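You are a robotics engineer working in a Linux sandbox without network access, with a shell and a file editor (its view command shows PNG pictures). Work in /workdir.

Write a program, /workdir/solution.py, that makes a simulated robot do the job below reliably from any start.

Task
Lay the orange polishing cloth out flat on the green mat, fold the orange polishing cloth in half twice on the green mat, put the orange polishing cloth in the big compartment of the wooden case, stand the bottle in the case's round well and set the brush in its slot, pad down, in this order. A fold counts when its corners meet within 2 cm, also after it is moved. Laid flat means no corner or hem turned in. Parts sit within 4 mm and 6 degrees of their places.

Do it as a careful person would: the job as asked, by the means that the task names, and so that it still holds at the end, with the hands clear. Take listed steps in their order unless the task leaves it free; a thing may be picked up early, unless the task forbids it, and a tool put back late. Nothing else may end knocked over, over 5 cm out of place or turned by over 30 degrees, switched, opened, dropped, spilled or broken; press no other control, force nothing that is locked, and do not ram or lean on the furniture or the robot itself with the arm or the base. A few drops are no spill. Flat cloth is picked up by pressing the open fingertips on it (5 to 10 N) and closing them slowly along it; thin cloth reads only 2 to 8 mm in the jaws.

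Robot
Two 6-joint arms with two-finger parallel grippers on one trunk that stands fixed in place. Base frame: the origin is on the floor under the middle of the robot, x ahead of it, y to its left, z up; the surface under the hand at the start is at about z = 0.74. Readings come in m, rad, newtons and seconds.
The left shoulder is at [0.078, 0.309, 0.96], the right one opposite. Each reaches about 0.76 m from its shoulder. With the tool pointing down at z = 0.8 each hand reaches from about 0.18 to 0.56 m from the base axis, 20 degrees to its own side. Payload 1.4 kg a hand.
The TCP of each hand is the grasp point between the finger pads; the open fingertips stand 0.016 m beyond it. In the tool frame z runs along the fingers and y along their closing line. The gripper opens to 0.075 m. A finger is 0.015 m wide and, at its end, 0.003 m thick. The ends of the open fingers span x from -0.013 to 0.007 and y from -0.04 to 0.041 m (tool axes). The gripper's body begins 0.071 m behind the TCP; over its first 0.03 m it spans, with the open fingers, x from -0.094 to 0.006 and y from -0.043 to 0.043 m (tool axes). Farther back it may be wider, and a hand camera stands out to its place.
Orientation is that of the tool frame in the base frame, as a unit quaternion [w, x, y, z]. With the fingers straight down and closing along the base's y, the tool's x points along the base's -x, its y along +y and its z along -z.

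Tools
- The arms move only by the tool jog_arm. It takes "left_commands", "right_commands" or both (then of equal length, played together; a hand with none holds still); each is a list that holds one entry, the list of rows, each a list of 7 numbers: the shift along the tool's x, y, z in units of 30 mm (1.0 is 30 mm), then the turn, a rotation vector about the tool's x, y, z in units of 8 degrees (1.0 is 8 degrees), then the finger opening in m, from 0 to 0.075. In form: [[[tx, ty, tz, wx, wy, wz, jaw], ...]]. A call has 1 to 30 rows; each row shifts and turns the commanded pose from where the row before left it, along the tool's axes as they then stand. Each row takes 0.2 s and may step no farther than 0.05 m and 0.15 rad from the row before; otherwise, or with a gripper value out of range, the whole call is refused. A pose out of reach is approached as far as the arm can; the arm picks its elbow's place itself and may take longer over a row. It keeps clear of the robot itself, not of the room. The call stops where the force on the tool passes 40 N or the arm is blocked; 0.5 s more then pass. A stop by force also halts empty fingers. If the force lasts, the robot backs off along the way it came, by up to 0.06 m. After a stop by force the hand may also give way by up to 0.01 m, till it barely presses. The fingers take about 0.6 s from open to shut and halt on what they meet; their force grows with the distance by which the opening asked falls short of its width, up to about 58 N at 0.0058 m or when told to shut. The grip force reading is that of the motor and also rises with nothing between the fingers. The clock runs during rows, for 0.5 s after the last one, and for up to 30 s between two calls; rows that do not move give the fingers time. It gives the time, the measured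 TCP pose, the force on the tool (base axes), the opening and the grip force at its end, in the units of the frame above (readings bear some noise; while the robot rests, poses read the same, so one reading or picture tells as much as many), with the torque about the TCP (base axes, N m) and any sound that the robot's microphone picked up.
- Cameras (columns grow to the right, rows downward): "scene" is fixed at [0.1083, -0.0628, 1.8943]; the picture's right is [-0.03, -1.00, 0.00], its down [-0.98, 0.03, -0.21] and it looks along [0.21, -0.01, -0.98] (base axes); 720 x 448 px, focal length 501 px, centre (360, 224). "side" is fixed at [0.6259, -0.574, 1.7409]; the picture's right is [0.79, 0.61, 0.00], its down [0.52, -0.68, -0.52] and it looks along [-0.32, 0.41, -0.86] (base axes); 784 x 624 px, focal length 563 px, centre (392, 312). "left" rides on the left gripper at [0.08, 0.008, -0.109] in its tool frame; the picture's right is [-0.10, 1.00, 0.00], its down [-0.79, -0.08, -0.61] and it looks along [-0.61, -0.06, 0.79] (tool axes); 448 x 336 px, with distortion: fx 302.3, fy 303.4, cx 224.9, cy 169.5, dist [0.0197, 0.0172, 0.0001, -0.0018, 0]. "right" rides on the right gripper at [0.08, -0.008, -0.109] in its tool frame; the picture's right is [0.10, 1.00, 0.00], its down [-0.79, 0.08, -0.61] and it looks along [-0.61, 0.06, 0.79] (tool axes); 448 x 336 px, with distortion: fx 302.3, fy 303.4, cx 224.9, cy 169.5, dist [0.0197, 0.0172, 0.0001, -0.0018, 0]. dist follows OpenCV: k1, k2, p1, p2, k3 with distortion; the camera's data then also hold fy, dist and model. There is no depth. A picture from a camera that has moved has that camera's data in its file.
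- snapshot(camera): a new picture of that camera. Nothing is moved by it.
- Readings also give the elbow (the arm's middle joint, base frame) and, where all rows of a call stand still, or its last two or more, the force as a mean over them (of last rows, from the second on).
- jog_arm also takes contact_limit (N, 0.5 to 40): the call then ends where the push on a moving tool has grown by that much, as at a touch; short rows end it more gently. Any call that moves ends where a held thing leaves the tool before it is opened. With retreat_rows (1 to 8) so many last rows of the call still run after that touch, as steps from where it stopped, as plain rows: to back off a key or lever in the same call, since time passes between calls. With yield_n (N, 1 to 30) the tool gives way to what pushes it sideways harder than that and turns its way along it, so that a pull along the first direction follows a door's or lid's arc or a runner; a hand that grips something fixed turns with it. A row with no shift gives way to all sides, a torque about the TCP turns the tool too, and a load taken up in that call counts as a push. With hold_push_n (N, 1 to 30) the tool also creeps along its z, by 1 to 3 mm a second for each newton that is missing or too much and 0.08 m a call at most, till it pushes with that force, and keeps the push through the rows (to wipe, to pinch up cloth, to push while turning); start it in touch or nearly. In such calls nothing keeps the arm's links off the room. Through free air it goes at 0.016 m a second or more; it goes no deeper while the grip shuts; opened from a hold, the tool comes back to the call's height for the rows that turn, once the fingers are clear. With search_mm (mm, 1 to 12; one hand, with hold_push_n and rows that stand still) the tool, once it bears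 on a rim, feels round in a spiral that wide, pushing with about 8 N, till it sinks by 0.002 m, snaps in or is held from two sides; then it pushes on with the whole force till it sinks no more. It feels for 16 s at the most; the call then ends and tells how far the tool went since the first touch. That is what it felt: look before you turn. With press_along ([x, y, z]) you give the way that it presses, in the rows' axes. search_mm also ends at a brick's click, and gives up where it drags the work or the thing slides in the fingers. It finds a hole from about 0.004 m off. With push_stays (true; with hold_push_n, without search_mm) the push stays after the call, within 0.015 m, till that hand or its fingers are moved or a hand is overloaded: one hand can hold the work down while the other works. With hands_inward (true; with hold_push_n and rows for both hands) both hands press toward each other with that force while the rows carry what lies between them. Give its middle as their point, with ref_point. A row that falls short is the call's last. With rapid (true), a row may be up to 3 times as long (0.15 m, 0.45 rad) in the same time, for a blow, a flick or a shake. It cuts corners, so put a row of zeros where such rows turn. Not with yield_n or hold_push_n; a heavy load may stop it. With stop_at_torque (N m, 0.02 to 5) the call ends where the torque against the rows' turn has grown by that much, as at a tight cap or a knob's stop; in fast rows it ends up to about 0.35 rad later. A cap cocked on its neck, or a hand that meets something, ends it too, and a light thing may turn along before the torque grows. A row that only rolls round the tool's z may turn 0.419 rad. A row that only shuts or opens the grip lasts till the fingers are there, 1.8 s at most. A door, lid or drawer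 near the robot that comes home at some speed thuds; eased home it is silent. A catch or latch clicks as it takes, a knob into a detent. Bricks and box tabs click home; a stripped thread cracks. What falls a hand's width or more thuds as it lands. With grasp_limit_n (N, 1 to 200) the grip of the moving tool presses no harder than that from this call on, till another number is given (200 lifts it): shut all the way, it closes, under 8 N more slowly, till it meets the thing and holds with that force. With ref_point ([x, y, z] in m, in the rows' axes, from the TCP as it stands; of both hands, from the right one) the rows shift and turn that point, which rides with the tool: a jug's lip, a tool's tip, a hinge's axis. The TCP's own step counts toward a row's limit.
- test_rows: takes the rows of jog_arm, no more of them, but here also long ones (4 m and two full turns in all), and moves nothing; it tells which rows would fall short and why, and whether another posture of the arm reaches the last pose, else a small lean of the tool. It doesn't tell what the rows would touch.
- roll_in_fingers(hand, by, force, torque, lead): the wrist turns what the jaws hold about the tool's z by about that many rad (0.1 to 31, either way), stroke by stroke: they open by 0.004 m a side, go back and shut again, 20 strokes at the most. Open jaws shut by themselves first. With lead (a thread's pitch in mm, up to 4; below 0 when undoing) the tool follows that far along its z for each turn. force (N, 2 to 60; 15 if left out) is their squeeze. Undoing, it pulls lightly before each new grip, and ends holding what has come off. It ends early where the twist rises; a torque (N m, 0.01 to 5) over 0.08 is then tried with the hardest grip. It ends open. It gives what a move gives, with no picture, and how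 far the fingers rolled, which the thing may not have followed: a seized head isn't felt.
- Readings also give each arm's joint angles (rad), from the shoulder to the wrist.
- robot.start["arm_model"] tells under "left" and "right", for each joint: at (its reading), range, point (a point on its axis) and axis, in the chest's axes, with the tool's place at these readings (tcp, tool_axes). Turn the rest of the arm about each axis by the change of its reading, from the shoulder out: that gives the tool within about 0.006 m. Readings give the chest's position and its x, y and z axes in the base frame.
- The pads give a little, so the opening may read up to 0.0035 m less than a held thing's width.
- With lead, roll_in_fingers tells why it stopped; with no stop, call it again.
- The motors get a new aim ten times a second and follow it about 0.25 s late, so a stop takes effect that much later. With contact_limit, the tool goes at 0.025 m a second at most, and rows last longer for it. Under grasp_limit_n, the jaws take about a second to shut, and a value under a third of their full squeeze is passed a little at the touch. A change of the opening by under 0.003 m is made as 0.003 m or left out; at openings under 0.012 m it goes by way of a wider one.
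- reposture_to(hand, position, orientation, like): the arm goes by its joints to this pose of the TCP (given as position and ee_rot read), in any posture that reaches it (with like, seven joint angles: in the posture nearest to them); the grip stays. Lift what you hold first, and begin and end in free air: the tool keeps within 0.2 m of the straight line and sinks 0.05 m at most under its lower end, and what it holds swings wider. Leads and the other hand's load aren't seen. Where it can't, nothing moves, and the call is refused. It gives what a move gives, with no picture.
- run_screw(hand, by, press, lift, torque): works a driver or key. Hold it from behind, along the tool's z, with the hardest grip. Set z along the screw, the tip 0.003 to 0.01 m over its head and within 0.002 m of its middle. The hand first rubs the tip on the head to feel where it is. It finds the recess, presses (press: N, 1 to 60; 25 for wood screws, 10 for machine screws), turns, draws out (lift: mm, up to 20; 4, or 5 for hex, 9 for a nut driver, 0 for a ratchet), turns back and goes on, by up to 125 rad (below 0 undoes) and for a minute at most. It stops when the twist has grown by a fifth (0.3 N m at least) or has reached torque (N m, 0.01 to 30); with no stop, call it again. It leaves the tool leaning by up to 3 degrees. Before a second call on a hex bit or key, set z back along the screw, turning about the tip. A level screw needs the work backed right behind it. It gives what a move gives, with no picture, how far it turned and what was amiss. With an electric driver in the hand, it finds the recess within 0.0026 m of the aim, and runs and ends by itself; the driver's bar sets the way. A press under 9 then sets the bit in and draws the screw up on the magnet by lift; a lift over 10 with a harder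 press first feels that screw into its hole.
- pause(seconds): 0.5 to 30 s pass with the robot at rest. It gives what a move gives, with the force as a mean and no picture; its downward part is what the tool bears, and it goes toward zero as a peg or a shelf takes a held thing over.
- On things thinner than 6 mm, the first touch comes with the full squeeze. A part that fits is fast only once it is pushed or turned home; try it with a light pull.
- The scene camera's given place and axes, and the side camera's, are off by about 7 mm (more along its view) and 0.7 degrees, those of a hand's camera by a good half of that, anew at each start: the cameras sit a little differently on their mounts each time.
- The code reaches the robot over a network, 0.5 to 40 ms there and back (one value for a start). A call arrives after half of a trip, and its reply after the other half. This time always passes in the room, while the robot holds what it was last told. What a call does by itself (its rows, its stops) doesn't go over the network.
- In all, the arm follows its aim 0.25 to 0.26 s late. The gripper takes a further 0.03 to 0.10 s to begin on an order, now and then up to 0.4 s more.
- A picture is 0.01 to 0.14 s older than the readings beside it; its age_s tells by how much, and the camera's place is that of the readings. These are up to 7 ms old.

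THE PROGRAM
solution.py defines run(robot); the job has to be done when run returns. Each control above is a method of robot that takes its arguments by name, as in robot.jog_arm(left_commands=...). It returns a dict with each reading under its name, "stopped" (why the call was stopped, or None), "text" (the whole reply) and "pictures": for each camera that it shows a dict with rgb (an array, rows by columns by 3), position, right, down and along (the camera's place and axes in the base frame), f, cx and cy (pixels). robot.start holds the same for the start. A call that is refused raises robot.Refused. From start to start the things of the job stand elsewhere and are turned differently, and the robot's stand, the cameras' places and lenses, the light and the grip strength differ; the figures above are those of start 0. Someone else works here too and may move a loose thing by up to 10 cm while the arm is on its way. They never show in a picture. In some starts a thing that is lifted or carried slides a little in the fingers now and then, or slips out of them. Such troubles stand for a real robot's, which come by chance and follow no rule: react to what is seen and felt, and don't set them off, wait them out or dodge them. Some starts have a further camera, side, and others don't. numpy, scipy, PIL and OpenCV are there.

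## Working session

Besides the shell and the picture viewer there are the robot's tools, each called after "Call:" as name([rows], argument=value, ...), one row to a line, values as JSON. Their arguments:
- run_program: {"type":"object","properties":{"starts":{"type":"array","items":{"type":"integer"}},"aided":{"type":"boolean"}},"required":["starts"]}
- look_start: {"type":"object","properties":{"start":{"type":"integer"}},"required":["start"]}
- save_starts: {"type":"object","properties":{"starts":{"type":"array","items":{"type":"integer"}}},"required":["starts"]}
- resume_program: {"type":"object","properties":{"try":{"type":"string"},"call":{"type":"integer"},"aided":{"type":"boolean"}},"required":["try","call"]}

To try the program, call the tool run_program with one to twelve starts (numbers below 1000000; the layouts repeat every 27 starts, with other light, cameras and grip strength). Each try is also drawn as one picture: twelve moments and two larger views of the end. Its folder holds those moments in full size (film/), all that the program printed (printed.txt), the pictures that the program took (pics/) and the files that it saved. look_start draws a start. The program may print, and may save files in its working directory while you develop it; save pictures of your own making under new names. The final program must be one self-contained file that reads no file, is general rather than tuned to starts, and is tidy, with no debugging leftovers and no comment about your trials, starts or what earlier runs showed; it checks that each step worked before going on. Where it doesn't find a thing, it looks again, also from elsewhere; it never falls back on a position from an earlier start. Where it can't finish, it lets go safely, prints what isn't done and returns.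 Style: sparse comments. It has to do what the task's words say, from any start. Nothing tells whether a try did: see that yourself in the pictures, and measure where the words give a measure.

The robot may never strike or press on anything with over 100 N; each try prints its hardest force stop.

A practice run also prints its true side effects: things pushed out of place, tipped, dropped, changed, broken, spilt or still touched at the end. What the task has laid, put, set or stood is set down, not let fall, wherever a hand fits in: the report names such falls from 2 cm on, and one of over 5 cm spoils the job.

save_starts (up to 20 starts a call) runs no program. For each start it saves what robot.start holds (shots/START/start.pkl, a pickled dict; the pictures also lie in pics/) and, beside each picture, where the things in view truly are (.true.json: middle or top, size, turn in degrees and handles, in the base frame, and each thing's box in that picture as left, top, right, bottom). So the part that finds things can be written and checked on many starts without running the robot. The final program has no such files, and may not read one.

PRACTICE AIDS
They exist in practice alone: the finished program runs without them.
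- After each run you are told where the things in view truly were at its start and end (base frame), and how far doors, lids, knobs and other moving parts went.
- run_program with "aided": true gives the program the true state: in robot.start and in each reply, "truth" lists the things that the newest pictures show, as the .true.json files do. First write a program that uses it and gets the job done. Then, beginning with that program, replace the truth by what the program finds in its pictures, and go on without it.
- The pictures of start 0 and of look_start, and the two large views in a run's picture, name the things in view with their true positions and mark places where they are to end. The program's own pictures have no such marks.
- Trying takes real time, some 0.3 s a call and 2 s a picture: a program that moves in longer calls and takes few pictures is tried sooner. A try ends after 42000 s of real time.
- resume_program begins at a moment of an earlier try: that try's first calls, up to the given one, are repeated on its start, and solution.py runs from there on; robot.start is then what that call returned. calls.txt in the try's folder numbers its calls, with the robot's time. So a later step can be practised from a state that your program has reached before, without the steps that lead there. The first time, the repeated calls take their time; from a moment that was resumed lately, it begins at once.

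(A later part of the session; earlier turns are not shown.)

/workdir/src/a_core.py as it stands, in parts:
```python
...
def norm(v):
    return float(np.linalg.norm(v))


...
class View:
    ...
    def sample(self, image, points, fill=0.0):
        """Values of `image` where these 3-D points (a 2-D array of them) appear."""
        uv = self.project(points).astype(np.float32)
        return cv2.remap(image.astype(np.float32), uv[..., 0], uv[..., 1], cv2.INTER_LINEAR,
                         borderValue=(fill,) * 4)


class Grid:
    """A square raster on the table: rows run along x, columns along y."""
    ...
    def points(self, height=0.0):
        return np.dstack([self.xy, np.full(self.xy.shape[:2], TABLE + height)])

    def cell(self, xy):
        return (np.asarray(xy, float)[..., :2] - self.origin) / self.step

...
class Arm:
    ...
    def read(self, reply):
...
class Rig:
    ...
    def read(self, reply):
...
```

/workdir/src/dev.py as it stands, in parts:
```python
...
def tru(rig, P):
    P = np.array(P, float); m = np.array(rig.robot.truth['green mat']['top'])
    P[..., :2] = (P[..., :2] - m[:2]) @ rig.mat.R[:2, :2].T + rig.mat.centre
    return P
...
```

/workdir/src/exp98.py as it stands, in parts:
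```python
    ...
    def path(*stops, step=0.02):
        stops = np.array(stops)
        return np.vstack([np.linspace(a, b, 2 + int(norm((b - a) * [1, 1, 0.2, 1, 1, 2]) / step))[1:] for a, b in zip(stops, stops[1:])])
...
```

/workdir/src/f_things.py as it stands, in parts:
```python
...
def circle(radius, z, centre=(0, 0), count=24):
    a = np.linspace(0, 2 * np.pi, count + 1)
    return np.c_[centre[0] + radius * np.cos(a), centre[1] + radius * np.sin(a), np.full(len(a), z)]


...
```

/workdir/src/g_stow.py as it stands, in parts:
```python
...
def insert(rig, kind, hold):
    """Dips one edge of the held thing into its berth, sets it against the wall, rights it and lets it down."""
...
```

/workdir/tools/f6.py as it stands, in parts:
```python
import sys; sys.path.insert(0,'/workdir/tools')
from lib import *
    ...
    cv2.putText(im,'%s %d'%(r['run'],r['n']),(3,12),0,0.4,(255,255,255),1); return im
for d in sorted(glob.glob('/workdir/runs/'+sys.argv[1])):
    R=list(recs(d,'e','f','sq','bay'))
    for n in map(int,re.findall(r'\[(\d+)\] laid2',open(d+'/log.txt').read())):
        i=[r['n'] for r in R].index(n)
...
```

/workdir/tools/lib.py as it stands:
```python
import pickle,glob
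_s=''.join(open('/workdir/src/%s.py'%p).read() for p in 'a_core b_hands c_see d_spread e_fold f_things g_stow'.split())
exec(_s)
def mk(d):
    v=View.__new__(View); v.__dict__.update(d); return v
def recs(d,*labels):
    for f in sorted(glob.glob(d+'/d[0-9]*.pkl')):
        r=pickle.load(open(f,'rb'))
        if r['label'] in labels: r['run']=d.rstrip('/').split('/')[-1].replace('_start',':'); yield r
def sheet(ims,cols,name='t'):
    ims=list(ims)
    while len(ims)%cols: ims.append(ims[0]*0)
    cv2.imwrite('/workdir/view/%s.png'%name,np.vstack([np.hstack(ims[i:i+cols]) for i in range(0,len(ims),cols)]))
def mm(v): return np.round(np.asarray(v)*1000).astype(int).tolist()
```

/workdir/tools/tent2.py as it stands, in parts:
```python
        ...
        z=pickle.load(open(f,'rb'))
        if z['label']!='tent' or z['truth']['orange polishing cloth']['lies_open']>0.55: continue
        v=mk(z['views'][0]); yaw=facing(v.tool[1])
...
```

View /workdir/view/t.png

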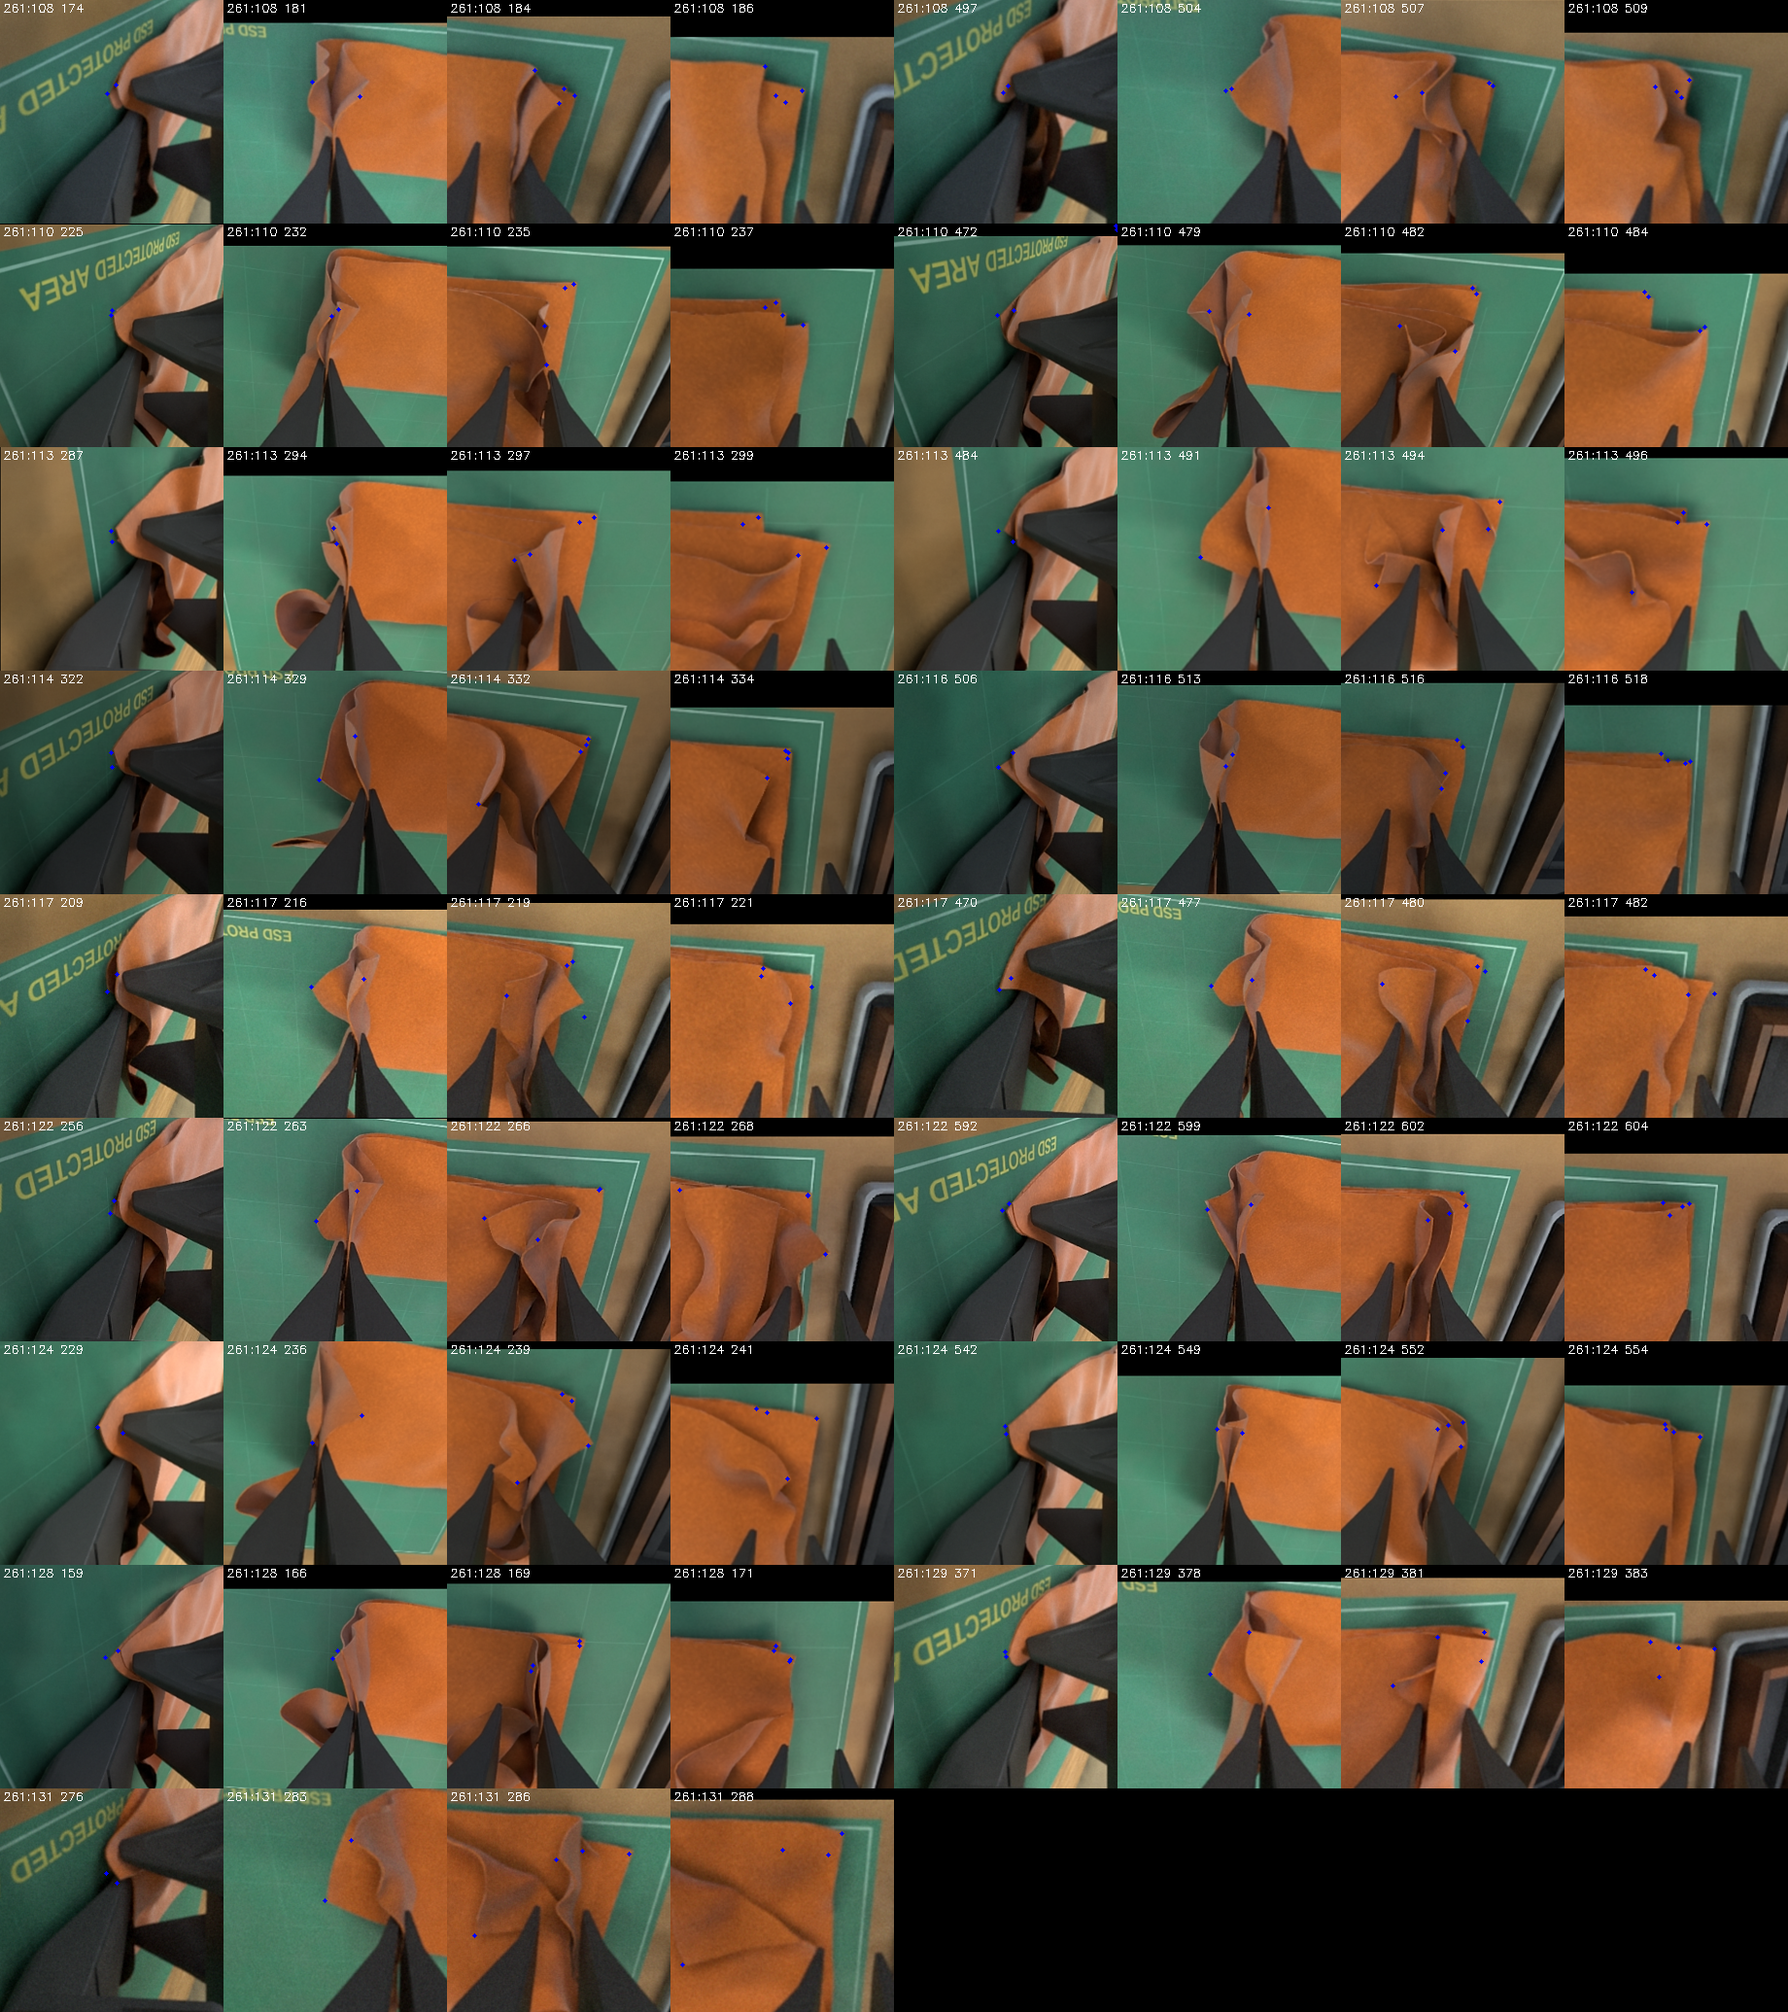

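```bash
cd /workdir && for d in runs/261_*; do grep -E "turned|under|wedged|\] bay|bay [0-9]" $d/log.txt | grep -v setback | grep -B1 -A3 "\] under" | sed -E 's/ b \[.*//; s/^ +//; s/ +/ /g' | tr '\n' '|' | sed 's/|--|/\n/g'; echo; done | grep .; cat > tools/f7.py <<'E'
import sys; sys.path.insert(0,'/workdir/tools')
from lib import *
ims=[]
for d in sorted(glob.glob('/workdir/runs/'+sys.argv[1])):
    L=open(d+'/log.txt').read(); R=list(recs(d,'sq','bay')); last=None
    for r in R:
        if last==r['label'] and r['n']-n<60: continue
        if r['label']=='bay' and last!='sq': continue
        last,n=r['label'],r['n']
        v=mk(r['views'][0]); t=r['truth']['orange polishing cloth']; c=np.array(t['centre'][:2])-r['truth']['green mat']['top'][:2]+r['mat'][0]
        if r['label']=='bay' and c[1]-r['mat'][0][1]<0.2: continue
        g=Grid(c,0.09,0.0006); im=v.sample(v.rgb[...,::-1],g.points(0.006+0.01*(last=='bay')))[::-1,::-1]
        im=np.clip((im-im[100:200,100:200].mean((0,1)))*2+im[100:200,100:200].mean((0,1)),0,255).astype(np.uint8).copy()
        o=r['own']
        for p in 300-g.cell(o): cv2.circle(im,(int(p[1]),int(p[0])),2,(255,0,0),-1)
        cv2.putText(im,'%s %d s%d'%(r['run'],r['n'],mm(np.linalg.norm(o[:,None]-o,axis=2).max())),(3,12),0,0.4,(255,255,255),1); ims.append(im)
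sheet(ims,6)
E
python3 tools/f7.py '261_*'
```

```text
[214] turned 18/19 [[-1,-4,2],[5,-12,1],[14,4,4]]|[231] under 18/18 [[-5,1,3],[-12,-5,6],[4,-13,10]]|[236] wedged 0 w84 18/18 [[-5,1,1],[-12,-6,0],[4,-14,2]]|[238] bay 37/37 [[-5,0,4],[-8,-4,3],[24,-23,3]]|bay 37/37 14 [151, 141] [81, 72]
[537] turned 15/26 [[5,2,4],[13,-6,15],[13,7,21]]|[554] under 20/31 [[2,-4,5],[-4,-12,19],[15,-7,26]]|[559] wedged 0 w28 16/25 [[2,-4,3],[-7,-14,13],[6,-13,21]]|[561] bay 24/30 [[0,9,0],[1,-10,8],[14,-11,17]]|bay 25/29 13 [150, 132] [76, 67]|
[265] turned 20/20 [[-2,5,1],[-7,-14,0],[-1,2,5]]|[282] under 21/21 [[4,2,0],[-16,9,0],[2,2,3]]|[287] wedged 0 w33 20/20 [[4,3,1],[-15,8,0],[1,2,4]]|[289] bay 15/15 [[3,5,1],[-11,9,2],[0,6,5]]|bay 14/15 8 [141, 137] [80, 84]
[512] turned 35/35 [[-2,-2,0],[-14,-32,0],[-15,-26,5]]|[529] under 34/34 [[-2,2,2],[-31,15,0],[-26,16,7]]|[534] wedged 0 w40 34/34 [[-2,2,0],[-31,15,0],[-26,15,5]]|[536] bay 34/34 [[5,-3,1],[-27,8,0],[-22,9,3]]|bay 35/35 9 [147, 137] [86, 80]|
[327] turned 38/39 [[3,-6,0],[-5,-38,8],[-3,-26,5]]|[344] under 37/38 [[-5,-3,1],[-37,5,9],[-26,3,5]]|[349] wedged 0 w32 30/32 [[-5,-4,0],[-30,5,9],[-19,4,6]]|[351] bay 11/15 [[1,-2,0],[-9,2,11],[0,1,8]]|bay 11/15 5 [135, 135] [75, 68]
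[524] turned 30/36 [[-1,4,11],[-3,-10,8],[-11,19,28]]|[541] under 31/33 [[2,0,7],[-10,3,7],[21,5,17]]|[546] wedged 0 w23 25/26 [[3,0,9],[-10,2,7],[14,7,17]]|[548] bay 40/45 [[7,1,12],[0,4,12],[40,1,20]]|bay 38/42 8 [140, 144] [85, 74]|
[546] turned 12/12 [[-3,-2,0],[-2,-12,1],[-3,-10,3]]|[563] under 11/14 [[-1,2,1],[-11,2,3],[-10,4,9]]|[568] wedged 0 w36 12/12 [[-2,3,0],[-12,2,1],[-11,4,4]]|[570] bay 4/6 [[-1,3,2],[-4,0,2],[-3,3,4]]|bay 4/5 5 [135, 132] [75, 68]|
[249] turned 24/24 [[-4,1,0],[-6,-23,-1],[-8,-11,15]]|[266] under 24/24 [[2,3,1],[-22,6,0],[-9,8,17]]|[271] wedged 0 w26 24/24 [[1,4,0],[-23,6,-2],[-9,8,13]]|[273] bay 18/22 [[1,3,0],[-14,6,-3],[4,3,9]]|bay 18/22 8 [139, 138] [76, 72]
[510] turned 32/32 [[2,3,0],[-6,-28,0],[-2,-14,9]]|[527] under 32/33 [[4,-2,1],[-27,5,9],[-12,3,12]]|[532] wedged 0 w31 32/32 [[4,-2,1],[-27,3,0],[-14,3,9]]|[534] bay 13/17 [[-1,1,0],[-11,7,5],[-1,9,14]]|bay 14/16 8 [143, 137] [75, 77]|
[296] turned 63/64 [[1,1,1],[-5,60,13],[2,63,13]]|[313] under 61/63 [[1,-1,2],[57,2,17],[61,-4,14]]|[318] wedged 0 w30 61/64 [[0,-1,1],[58,4,22],[61,-3,19]]|[320] bay 28/28 [[15,-1,1],[-13,-3,0],[-10,0,1]]|bay 28/28 8 [145, 138] [80, 73]|
[316] turned 94/95 [[3,21,8],[11,-4,12],[-46,71,3]]|[333] under 93/93 [[18,-8,4],[-5,-11,11],[69,45,8]]|[338] wedged 0 w28 94/95 [[19,-8,5],[-4,-12,8],[70,46,12]]|[340] bay 95/95 [[22,4,5],[6,-9,8],[85,42,3]]|bay 95/95 8 [152, 141] [79, 77]|
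```

View /workdir/view/t.png

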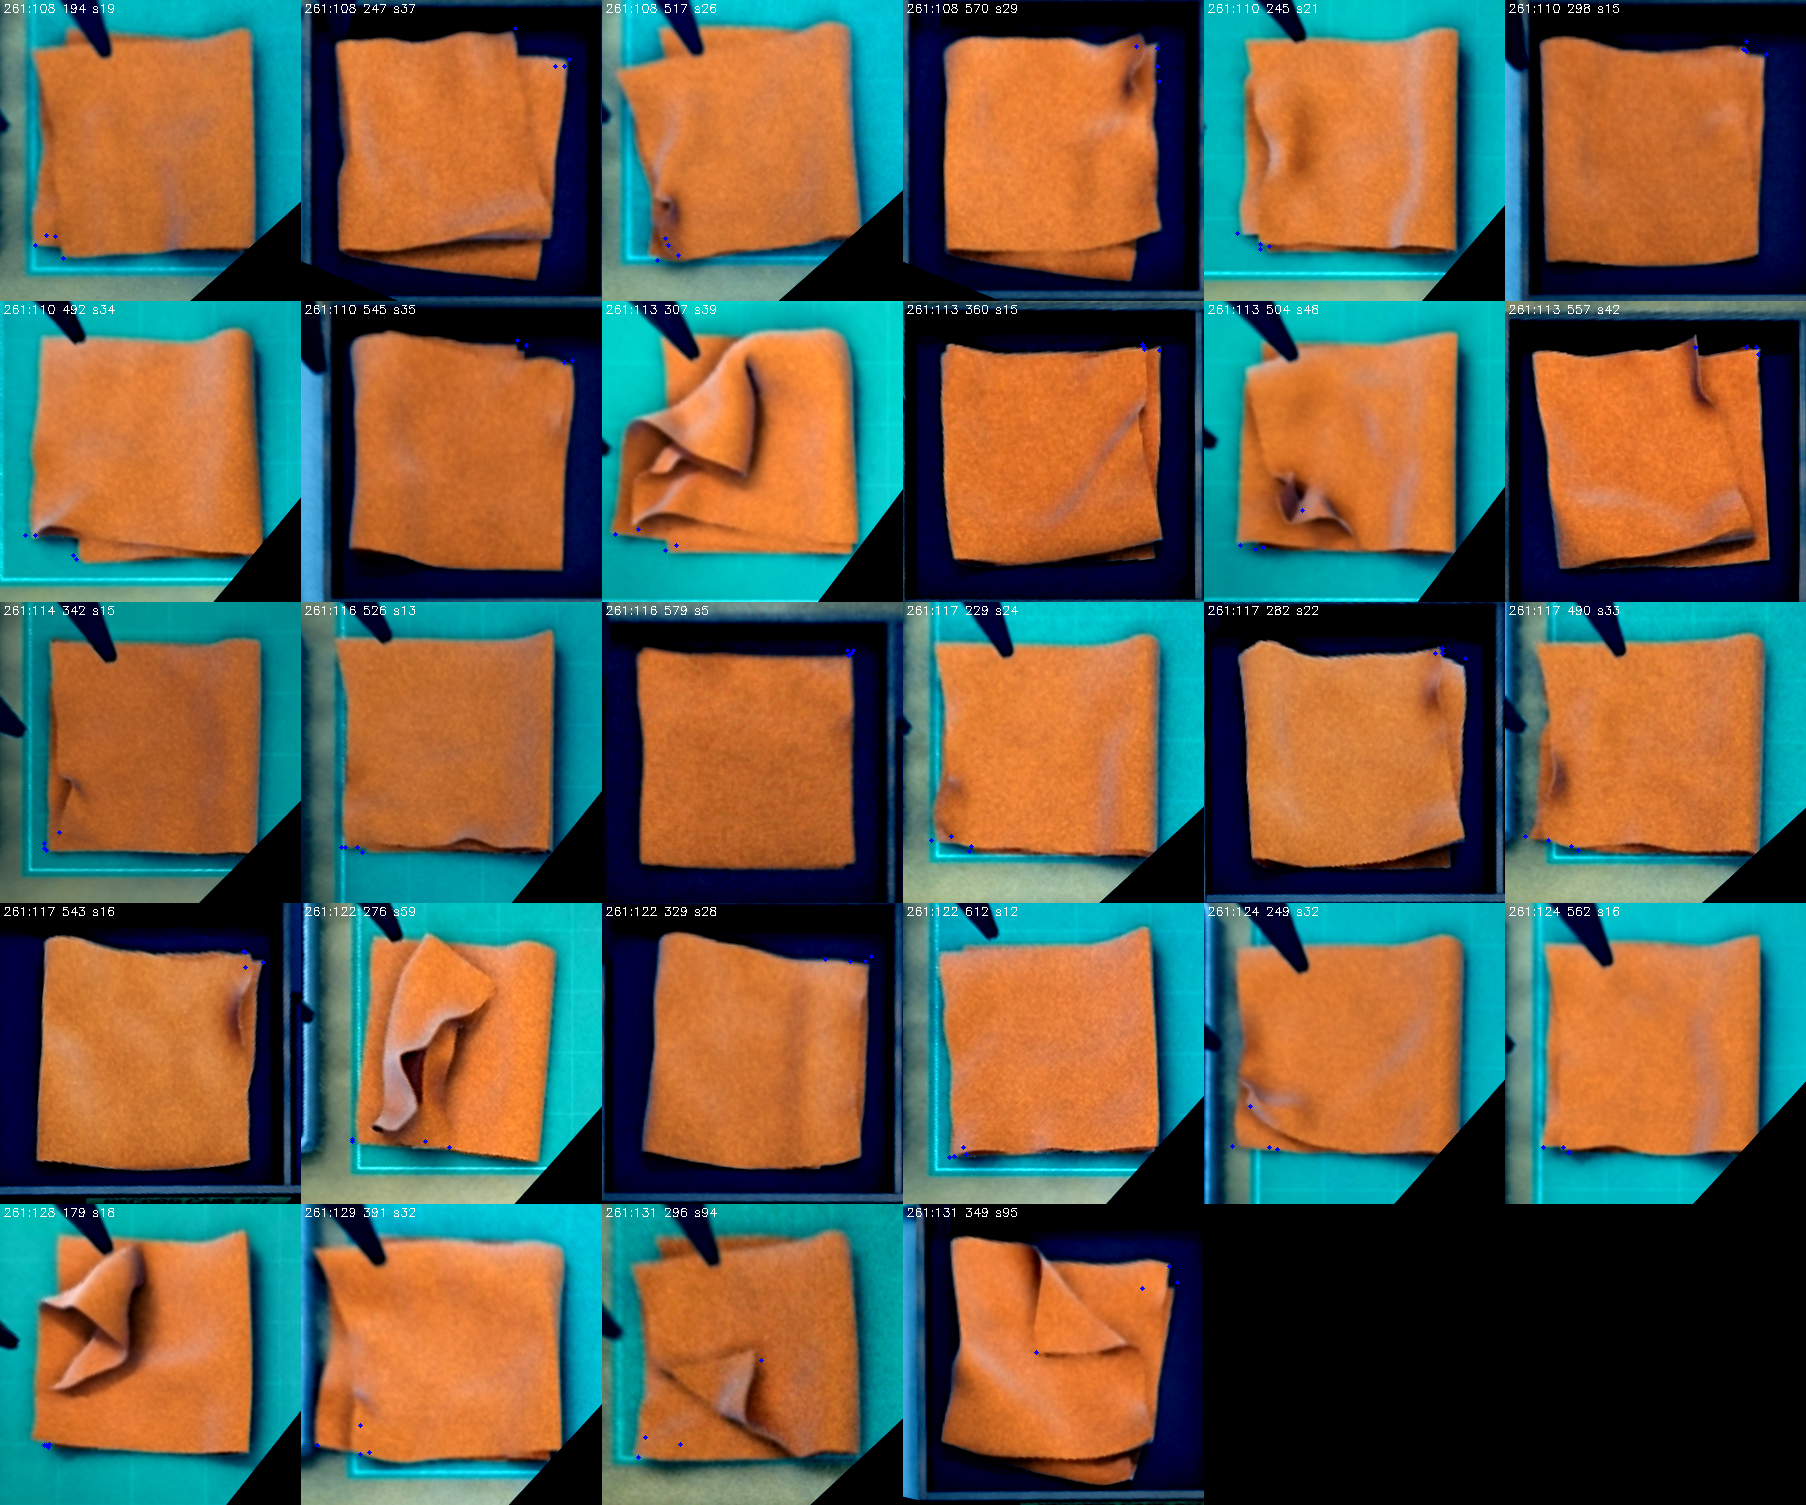

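```bash
cd /workdir && cat > tools/f8.py <<'E'
import sys; sys.path.insert(0,'/workdir/tools')
from lib import *
ims=[]
for d in sorted(glob.glob('/workdir/runs/'+sys.argv[1])):
    L=open(d+'/log.txt').read(); ups=set(map(int,re.findall(r'\[(\d+)\] up',L))); W=re.findall(r'clamp w (\d+)',L)
    R=[r for r in recs(d,'e') if r['n'] not in ups]
    for i,r in enumerate(R):
        v=mk(r['views'][0]); im=(255*(v.rgb[70:200,150:260]/255.)**0.6).astype(np.uint8)
        im=cv2.resize(np.ascontiguousarray(np.rot90(im[...,::-1])),None,fx=1.45,fy=1.45,interpolation=cv2.INTER_CUBIC); cv2.putText(im,'%s %d w%s'%(r['run'][4:],r['n'],W[i//2]),(3,12),0,0.4,(255,255,255),1); ims.append(im)
sheet(ims[:int(sys.argv[2])],10)
E
python3 tools/f8.py '261_*' 80
```

```text
(no output)
```

View /workdir/view/t.png

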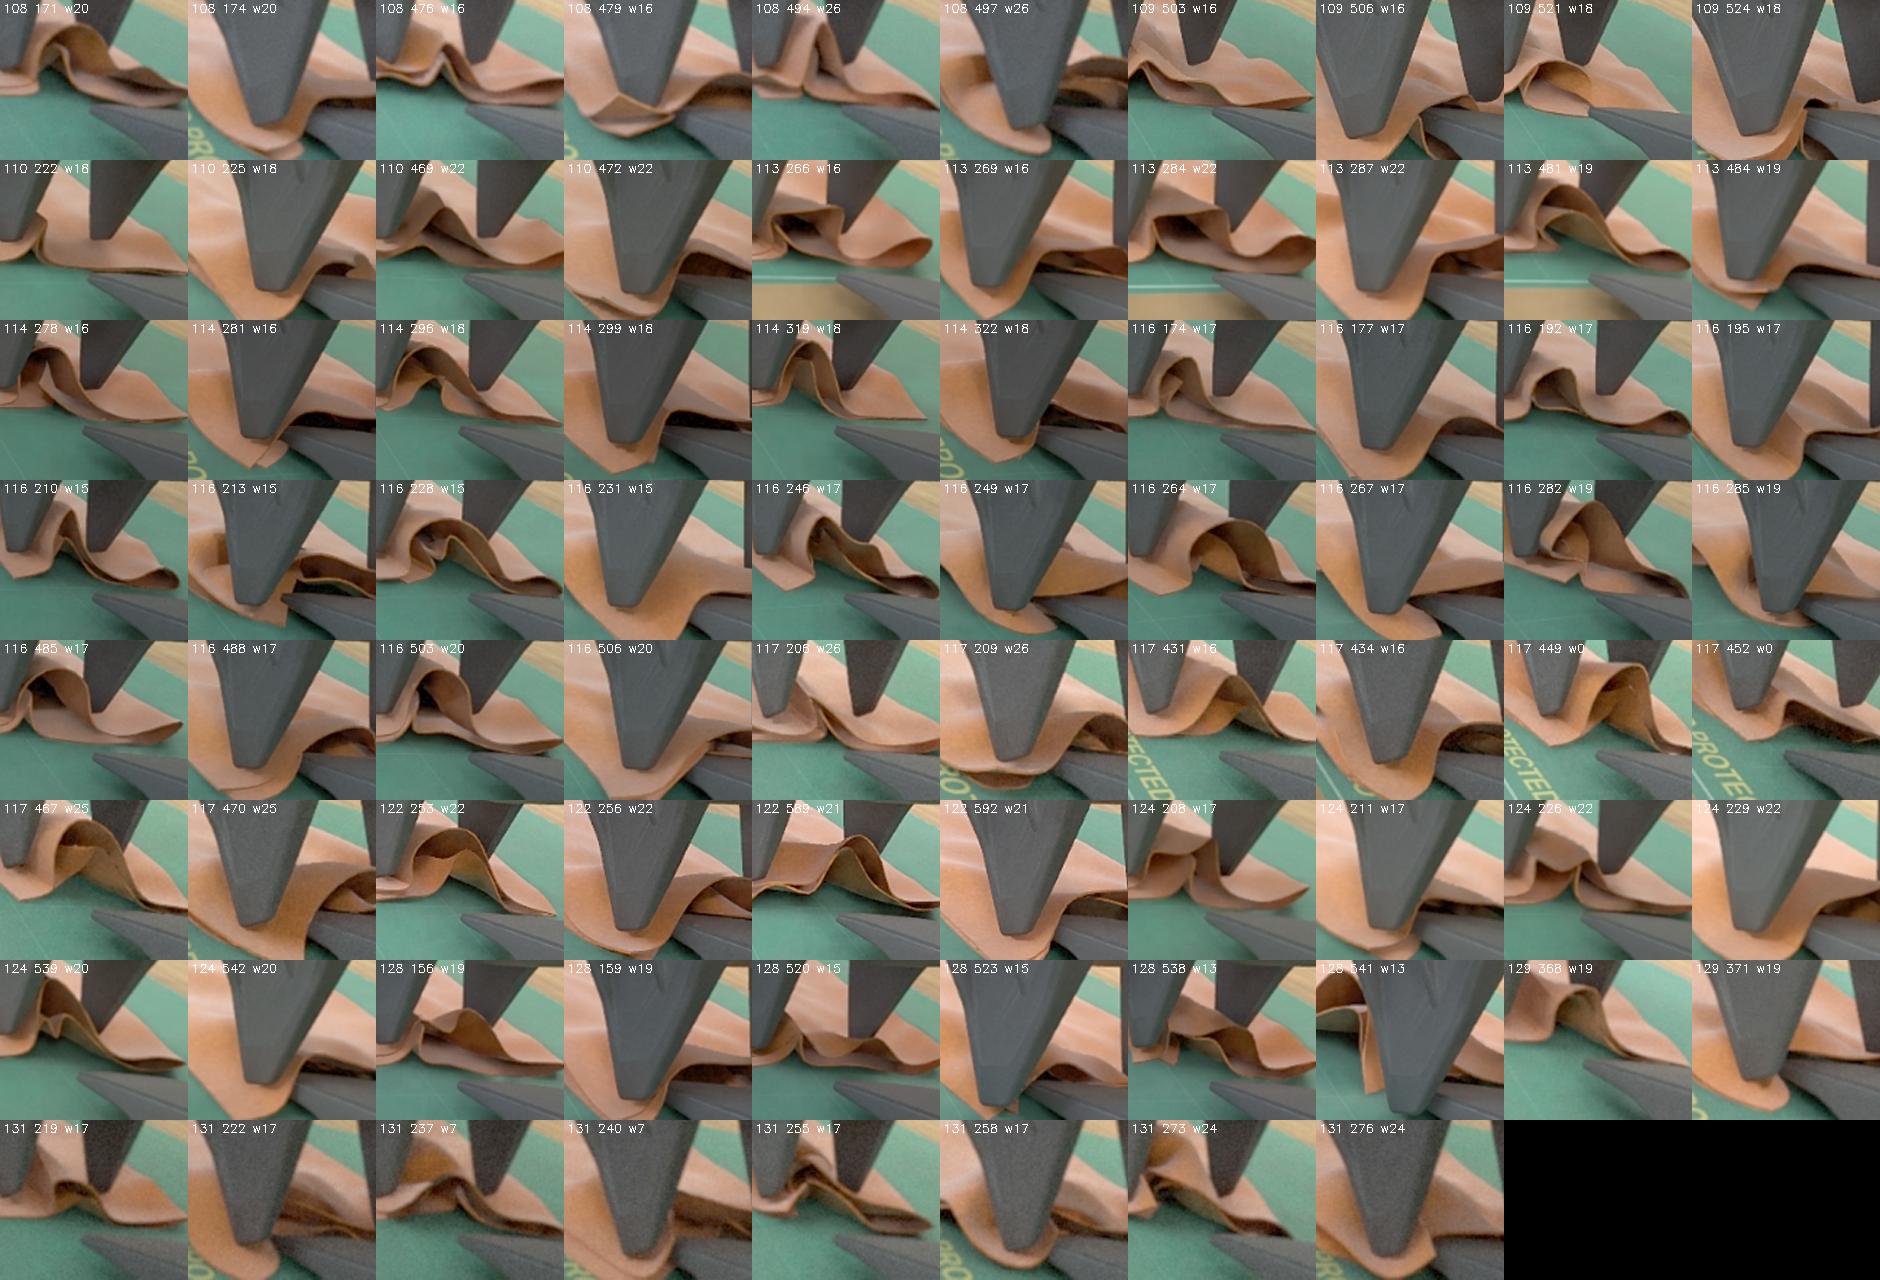

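```bash
cd /workdir && for i in $(seq 20 108); do [ -f src/exp$i.py ] && echo -n "$i:$(grep -oP '^def \K\w+' src/exp$i.py | grep -v '^main$' | tr '\n' ',') "; done; echo; ls -d src_bak* *.md 2>/dev/null | tr '\n' ' '; grep -h -A2 "^def fold_twice\|^def fold_again\|^def flip" src_bak*/e_fold.py | grep '"""' | sort | uniq -c
```

```text
20: 21:put_down2, 22:closeups,cloth_part, 23: 24: 25:blade,scoop, 26:closeups,blade,scoop, 27:blade,press_row,shot,edge_pinch,pin,unpin,hook,test,end_of, 28:closeups,blade,shot, 29:shot,outside, 30:shot,both,outside, 31:shot,all3,nip,flip,nearest,drag, 32:shot,all3,nip,zlay,nearest, 33: 34: 35: 36: 37:fold2, 38:wedge,grip_a,grip_b,lay_in, 40:spreadof, 41: 42: 43: 44: 45: 46: 47: 48: 49: 50:fold_once, 51: 52: 53:spreadof, 54: 55:spreadof, 56:spreadof,wedge,tuck, 57: 58:spreadof, 59:lay_over, 60: 61: 62: 63: 64: 65: 66: 70:fold_a,arch, 71:trial, 72: 73:smooth,trial, 74: 75: 76:rel,variants, 77: 78: 79:tap, 80:form,cycle, 81:duo,front, 82: 83: 84: 85: 86: 87: 88:closeup, 89:closeup, 90:closeup,strip_order, 91:meas,pull, 92: 93: 94:open_out, 95: 96: 97:slow_pinch, 98:shovel,arch,fold_twice, 99:nudge, 100:cycle, 101:stamp, 102:cycle, 103:pics,fold_twice, 104:pics,fold_twice, 105:snap,fold_twice, 106:take_end,trial, 107:hem_corner,pics,take_end,fold_twice, 108:hem_corner,pics,take_end,fold_twice, 
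src_bak_060 src_bak_108 src_bak_127 src_bak_128 src_bak_136 src_bak_161 src_bak_166 src_bak_184 src_bak_189 src_bak_195 src_bak_200 src_bak_204 src_bak_206 src_bak_210 src_bak_239 src_bak_245 src_bak_259       1     """Both hands lift the strip by its middle line and, as one, lay half on half."""
      1     """Hangs the strip by its near end, draws its tail out on the mat and brings the held end back on to it."""
      2     """The left hand gets hold of the middle of the strip, lifts it and lays half on half."""
      2     """The left hand lifts the middle of the strip's crease and the right one starts an arch at the hems. It then
      3     """The right hand gathers both layers of the strip at its middle and lays half on half."""
      1     """The right hand pinches both layers of the strip at its middle and lays half on half."""
      2     shuts on the ridge between the two, lifts it and lays half on half."""
```

```bash
cd /workdir && for i in 98 103 104; do head -30 src/exp$i.py | cut -c1-190 | grep -v "pics\|rel(" | head -19; echo; done; for r in 250 251 252 253 254; do grep -h "^{\| up " runs/${r}_*/log.txt | cut -c1-110; done | head -50
```

```text
VAR.update(arch=0.055, lead=0.016, bite=0.028, top=0.135, out=0.03)
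def shovel(arm, xy, height, yaw, width=0.0, push=0.0, lean=SHOVEL):
    """The command and opening that put the lower fingertip at this place; the hand lies low, across `yaw`."""
    R, toe = tool(yaw, 0, -arm.sign * lean), np.array([-0.003, arm.sign * (width / 2 + 0.003), TIP])
    pose = at(xy, height) - R @ toe, R
    return arm.pressing(pose, push, toe) if push else arm.nominal(pose), width

def arch(rig, shape):
    arm = rig.right
    centre, yaw, _ = shape.misfit(TURNED)
    centre = (rim(shape, centre, way(yaw)) + rim(shape, centre, -way(yaw))) / 2 - VAR['lead'] * way(yaw)
    def pose(height): return tipped(centre - VAR['out'] * way(yaw + np.pi / 2), height, tool(yaw + np.pi / 2, 0.55))
    must(rig.swing({arm: pose(0.07)}, jaw=OPEN) and unmoved(rig.look(arm), shape), "the cloth has been moved")
    c0 = own(rig)[rig.order]; print('  corners', mm((c0[:, :2] - centre) @ way(yaw) - VAR['lead']), mm((c0[:, :2] - centre) @ way(yaw + np.pi / 2)))
    must(rig.move({arm: [pose(height) for height in (0.03, 0.008)]}, speed=0.12))
    steps = [(force, OPEN) for force in np.linspace(0, 8, 4)] + [(8, jaw) for jaw in np.linspace(OPEN, VAR['arch'], 6)] + [(8, VAR['arch'])]
    rig.send({arm: [(arm.pressing(pose(0), force), jaw) for force, jaw in steps]})
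    rig.move({arm: [pose(height) for height in (0.01, 0.05)]}, speed=0.12)
    shot(rig, arm, 'f'); print('  arch', mm((own(rig)[rig.order] - c0)[:, :2] @ way(yaw)))

VAR.update(lean=1.2, bite=0.06, inset=0.016, top=0.085, end=1.1, past=0.0, low=0.015, roll=np.pi)
def fold_twice(rig, shape):
    arm, pin = rig.arms
    centre, yaw, _ = shape.misfit(TURNED); VAR['yaw'] = yaw
    ahead, left = way(yaw), way(yaw + np.pi / 2)
    near, far, crease = (rim(shape, centre, d) for d in (-ahead, ahead, left))
    half, r, middle = (crease - centre) @ left, norm(far - near) / 2 - VAR['inset'], (near + far) / 2
    R = tool(yaw, 0, -VAR['lean'])
    corner = shape.ring[np.argmax(shape.ring @ (ahead + left))]; print('  r', mm(r), mm((corner - middle) @ ahead), 'half', mm(half), mm((corner - middle) @ left), 'yaw', yaw)
    def shovel(out, height, width=0.07, push=0):
        toe = np.array([-0.003, width / 2 + 0.003, TIP])
        pose = at(middle + r * ahead + (half + out) * left, height) - R @ toe, R
        return (arm.pressing(pose, push, toe), width) if push else pose
    def pinning(s, height, out=0.04):
        return nearest(rig, pin, middle + s * ahead - out * left, height, tool(yaw + np.pi / 2, 0.45))
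    def held(s, height, roll, lean, out=0):
        H = tool(yaw, 0, -lean) @ rot([0, 0, roll])
        return at(middle + s * ahead + (half - VAR['bite'] + out) * left, height) - H @ [-0.003, 0, TIP], H
    must(rig.swing({arm: shovel(0.03, 0.07), pin: pinning(0.08, 0.07)}, jaw=OPEN))

VAR.update(lean=1.2, bite=0.024, gap=0.07, rise=0.042, margin=0.009, out=0.0, top=0.085, mid=1.2, end=1.05, past=0.0, low=0.012, push=8)
def fold_twice(rig, shape):
    helper, arm = rig.arms
    centre, yaw, _ = shape.misfit(TURNED); VAR['yaw'] = yaw
    ahead, left = way(yaw), way(yaw + np.pi / 2)
    near, far, hem = (rim(shape, centre, d) for d in (-ahead, ahead, -left))
    half, length, middle = (centre - hem) @ left, norm(far - near) / 2, (near + far) / 2
    gap = VAR['gap']; r = length - VAR['margin'] - gap / 2
    def arching(height, out=VAR['out'], s=-r):
        return nearest(rig, helper, middle + s * ahead + out * left, height, tool(yaw - np.pi / 2, 0.47))
    def held(s, out, height, roll=np.pi, lean=VAR['lean'], width=0.0, push=0):
        R = tool(yaw, 0, lean) @ rot([0, 0, -roll])
        toe = np.array([-0.003, -np.cos(roll) * (width / 2 + 0.003), TIP])
        pose = at(middle + s * ahead - (half + out) * left, height) - R @ toe, R
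        return (arm.pressing(pose, push, toe) if push else arm.nominal(pose)), width
    must(rig.swing({helper: arching(0.06), arm: arm.true(held(-r, 0.04, 0.05, width=0.07)[0])}, jaw=gap))
    arm.jaw = 0.07
    must(rig.move({helper: [arching(h) for h in (0.03, 0.008)], arm: [arm.true(held(-r, 0.015, h, width=0.07)[0]) for h in (0.03, 0.008)]}, speed=0.1))
    rig.send({helper: [(helper.pressing(arching(0), f), j) for f, j in [(f, gap) for f in np.linspace(0, VAR['push'], 4)] + [(VAR['push'], j) for j in np.linspace(gap, VAR['rise'], 7)]]})

{'gam': 0.5, 'share': 1, 'gap': 0.062, 'rise': 0.022, 'back': 0.052, 'mx': 0.013, 'my': 0.013}
  [183] up w23 178/193 [[2,-3,8],[4,-147,79],[61,-167,75]] b [-131, 157, 3]
{'gam': 0.5, 'share': 0.75, 'gap': 0.075, 'rise': 0.026, 'mx': 0.013, 'my': 0.013}
  [203] up w22 176/189 [[2,-4,6],[10,-157,71],[62,-164,69]] b [-128, 156, 4]
{'gam': 0.25, 'share': 1, 'gap': 0.066, 'rise': 0.024, 'back': 0.055, 'mx': 0.013, 'my': 0.022}
  [223] up w19 250/250 [[2,-3,5],[4,-133,81],[35,-248,-1]] b [-129, 152, 4]
{'share': 1}
  [243] up w23 150/172 [[2,-4,8],[1,-138,91],[27,-147,85]] b [-130, 150, 3]
  [187] up     238/238 [[2,-3,8],[-15,-124,89],[-8,-238,12]] b [-126, 158, 3]
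{}
   up    tip [-97, 29, 95, 24] [[-38,-6,14],[-29,-7,14]]
{'gam': 0, 'my': 0.026}
   up    tip [-102, 26, 95, 19] [[-29,-13,17],[-25,-16,14]]
{'gam': 0.5, 'my': 0.016, 'share': 0.5}
   up    tip [-103, 22, 96, 24] [[-41,5,14],[-39,1,10]]
{'gap': 0.064, 'back': 0.054, 'rise': 0.024}
   up    tip [-112, 20, 95, 14] [[-31,2,10],[-27,-115,-88]]
{}
   up    tip [-116, 15, 97, 14] [[-32,-1,7],[-30,-113,-92]]
{}
   up    tip [-89, 32, 96, 19] [[-43,-21,1],[-33,-114,-70]]
{}
```

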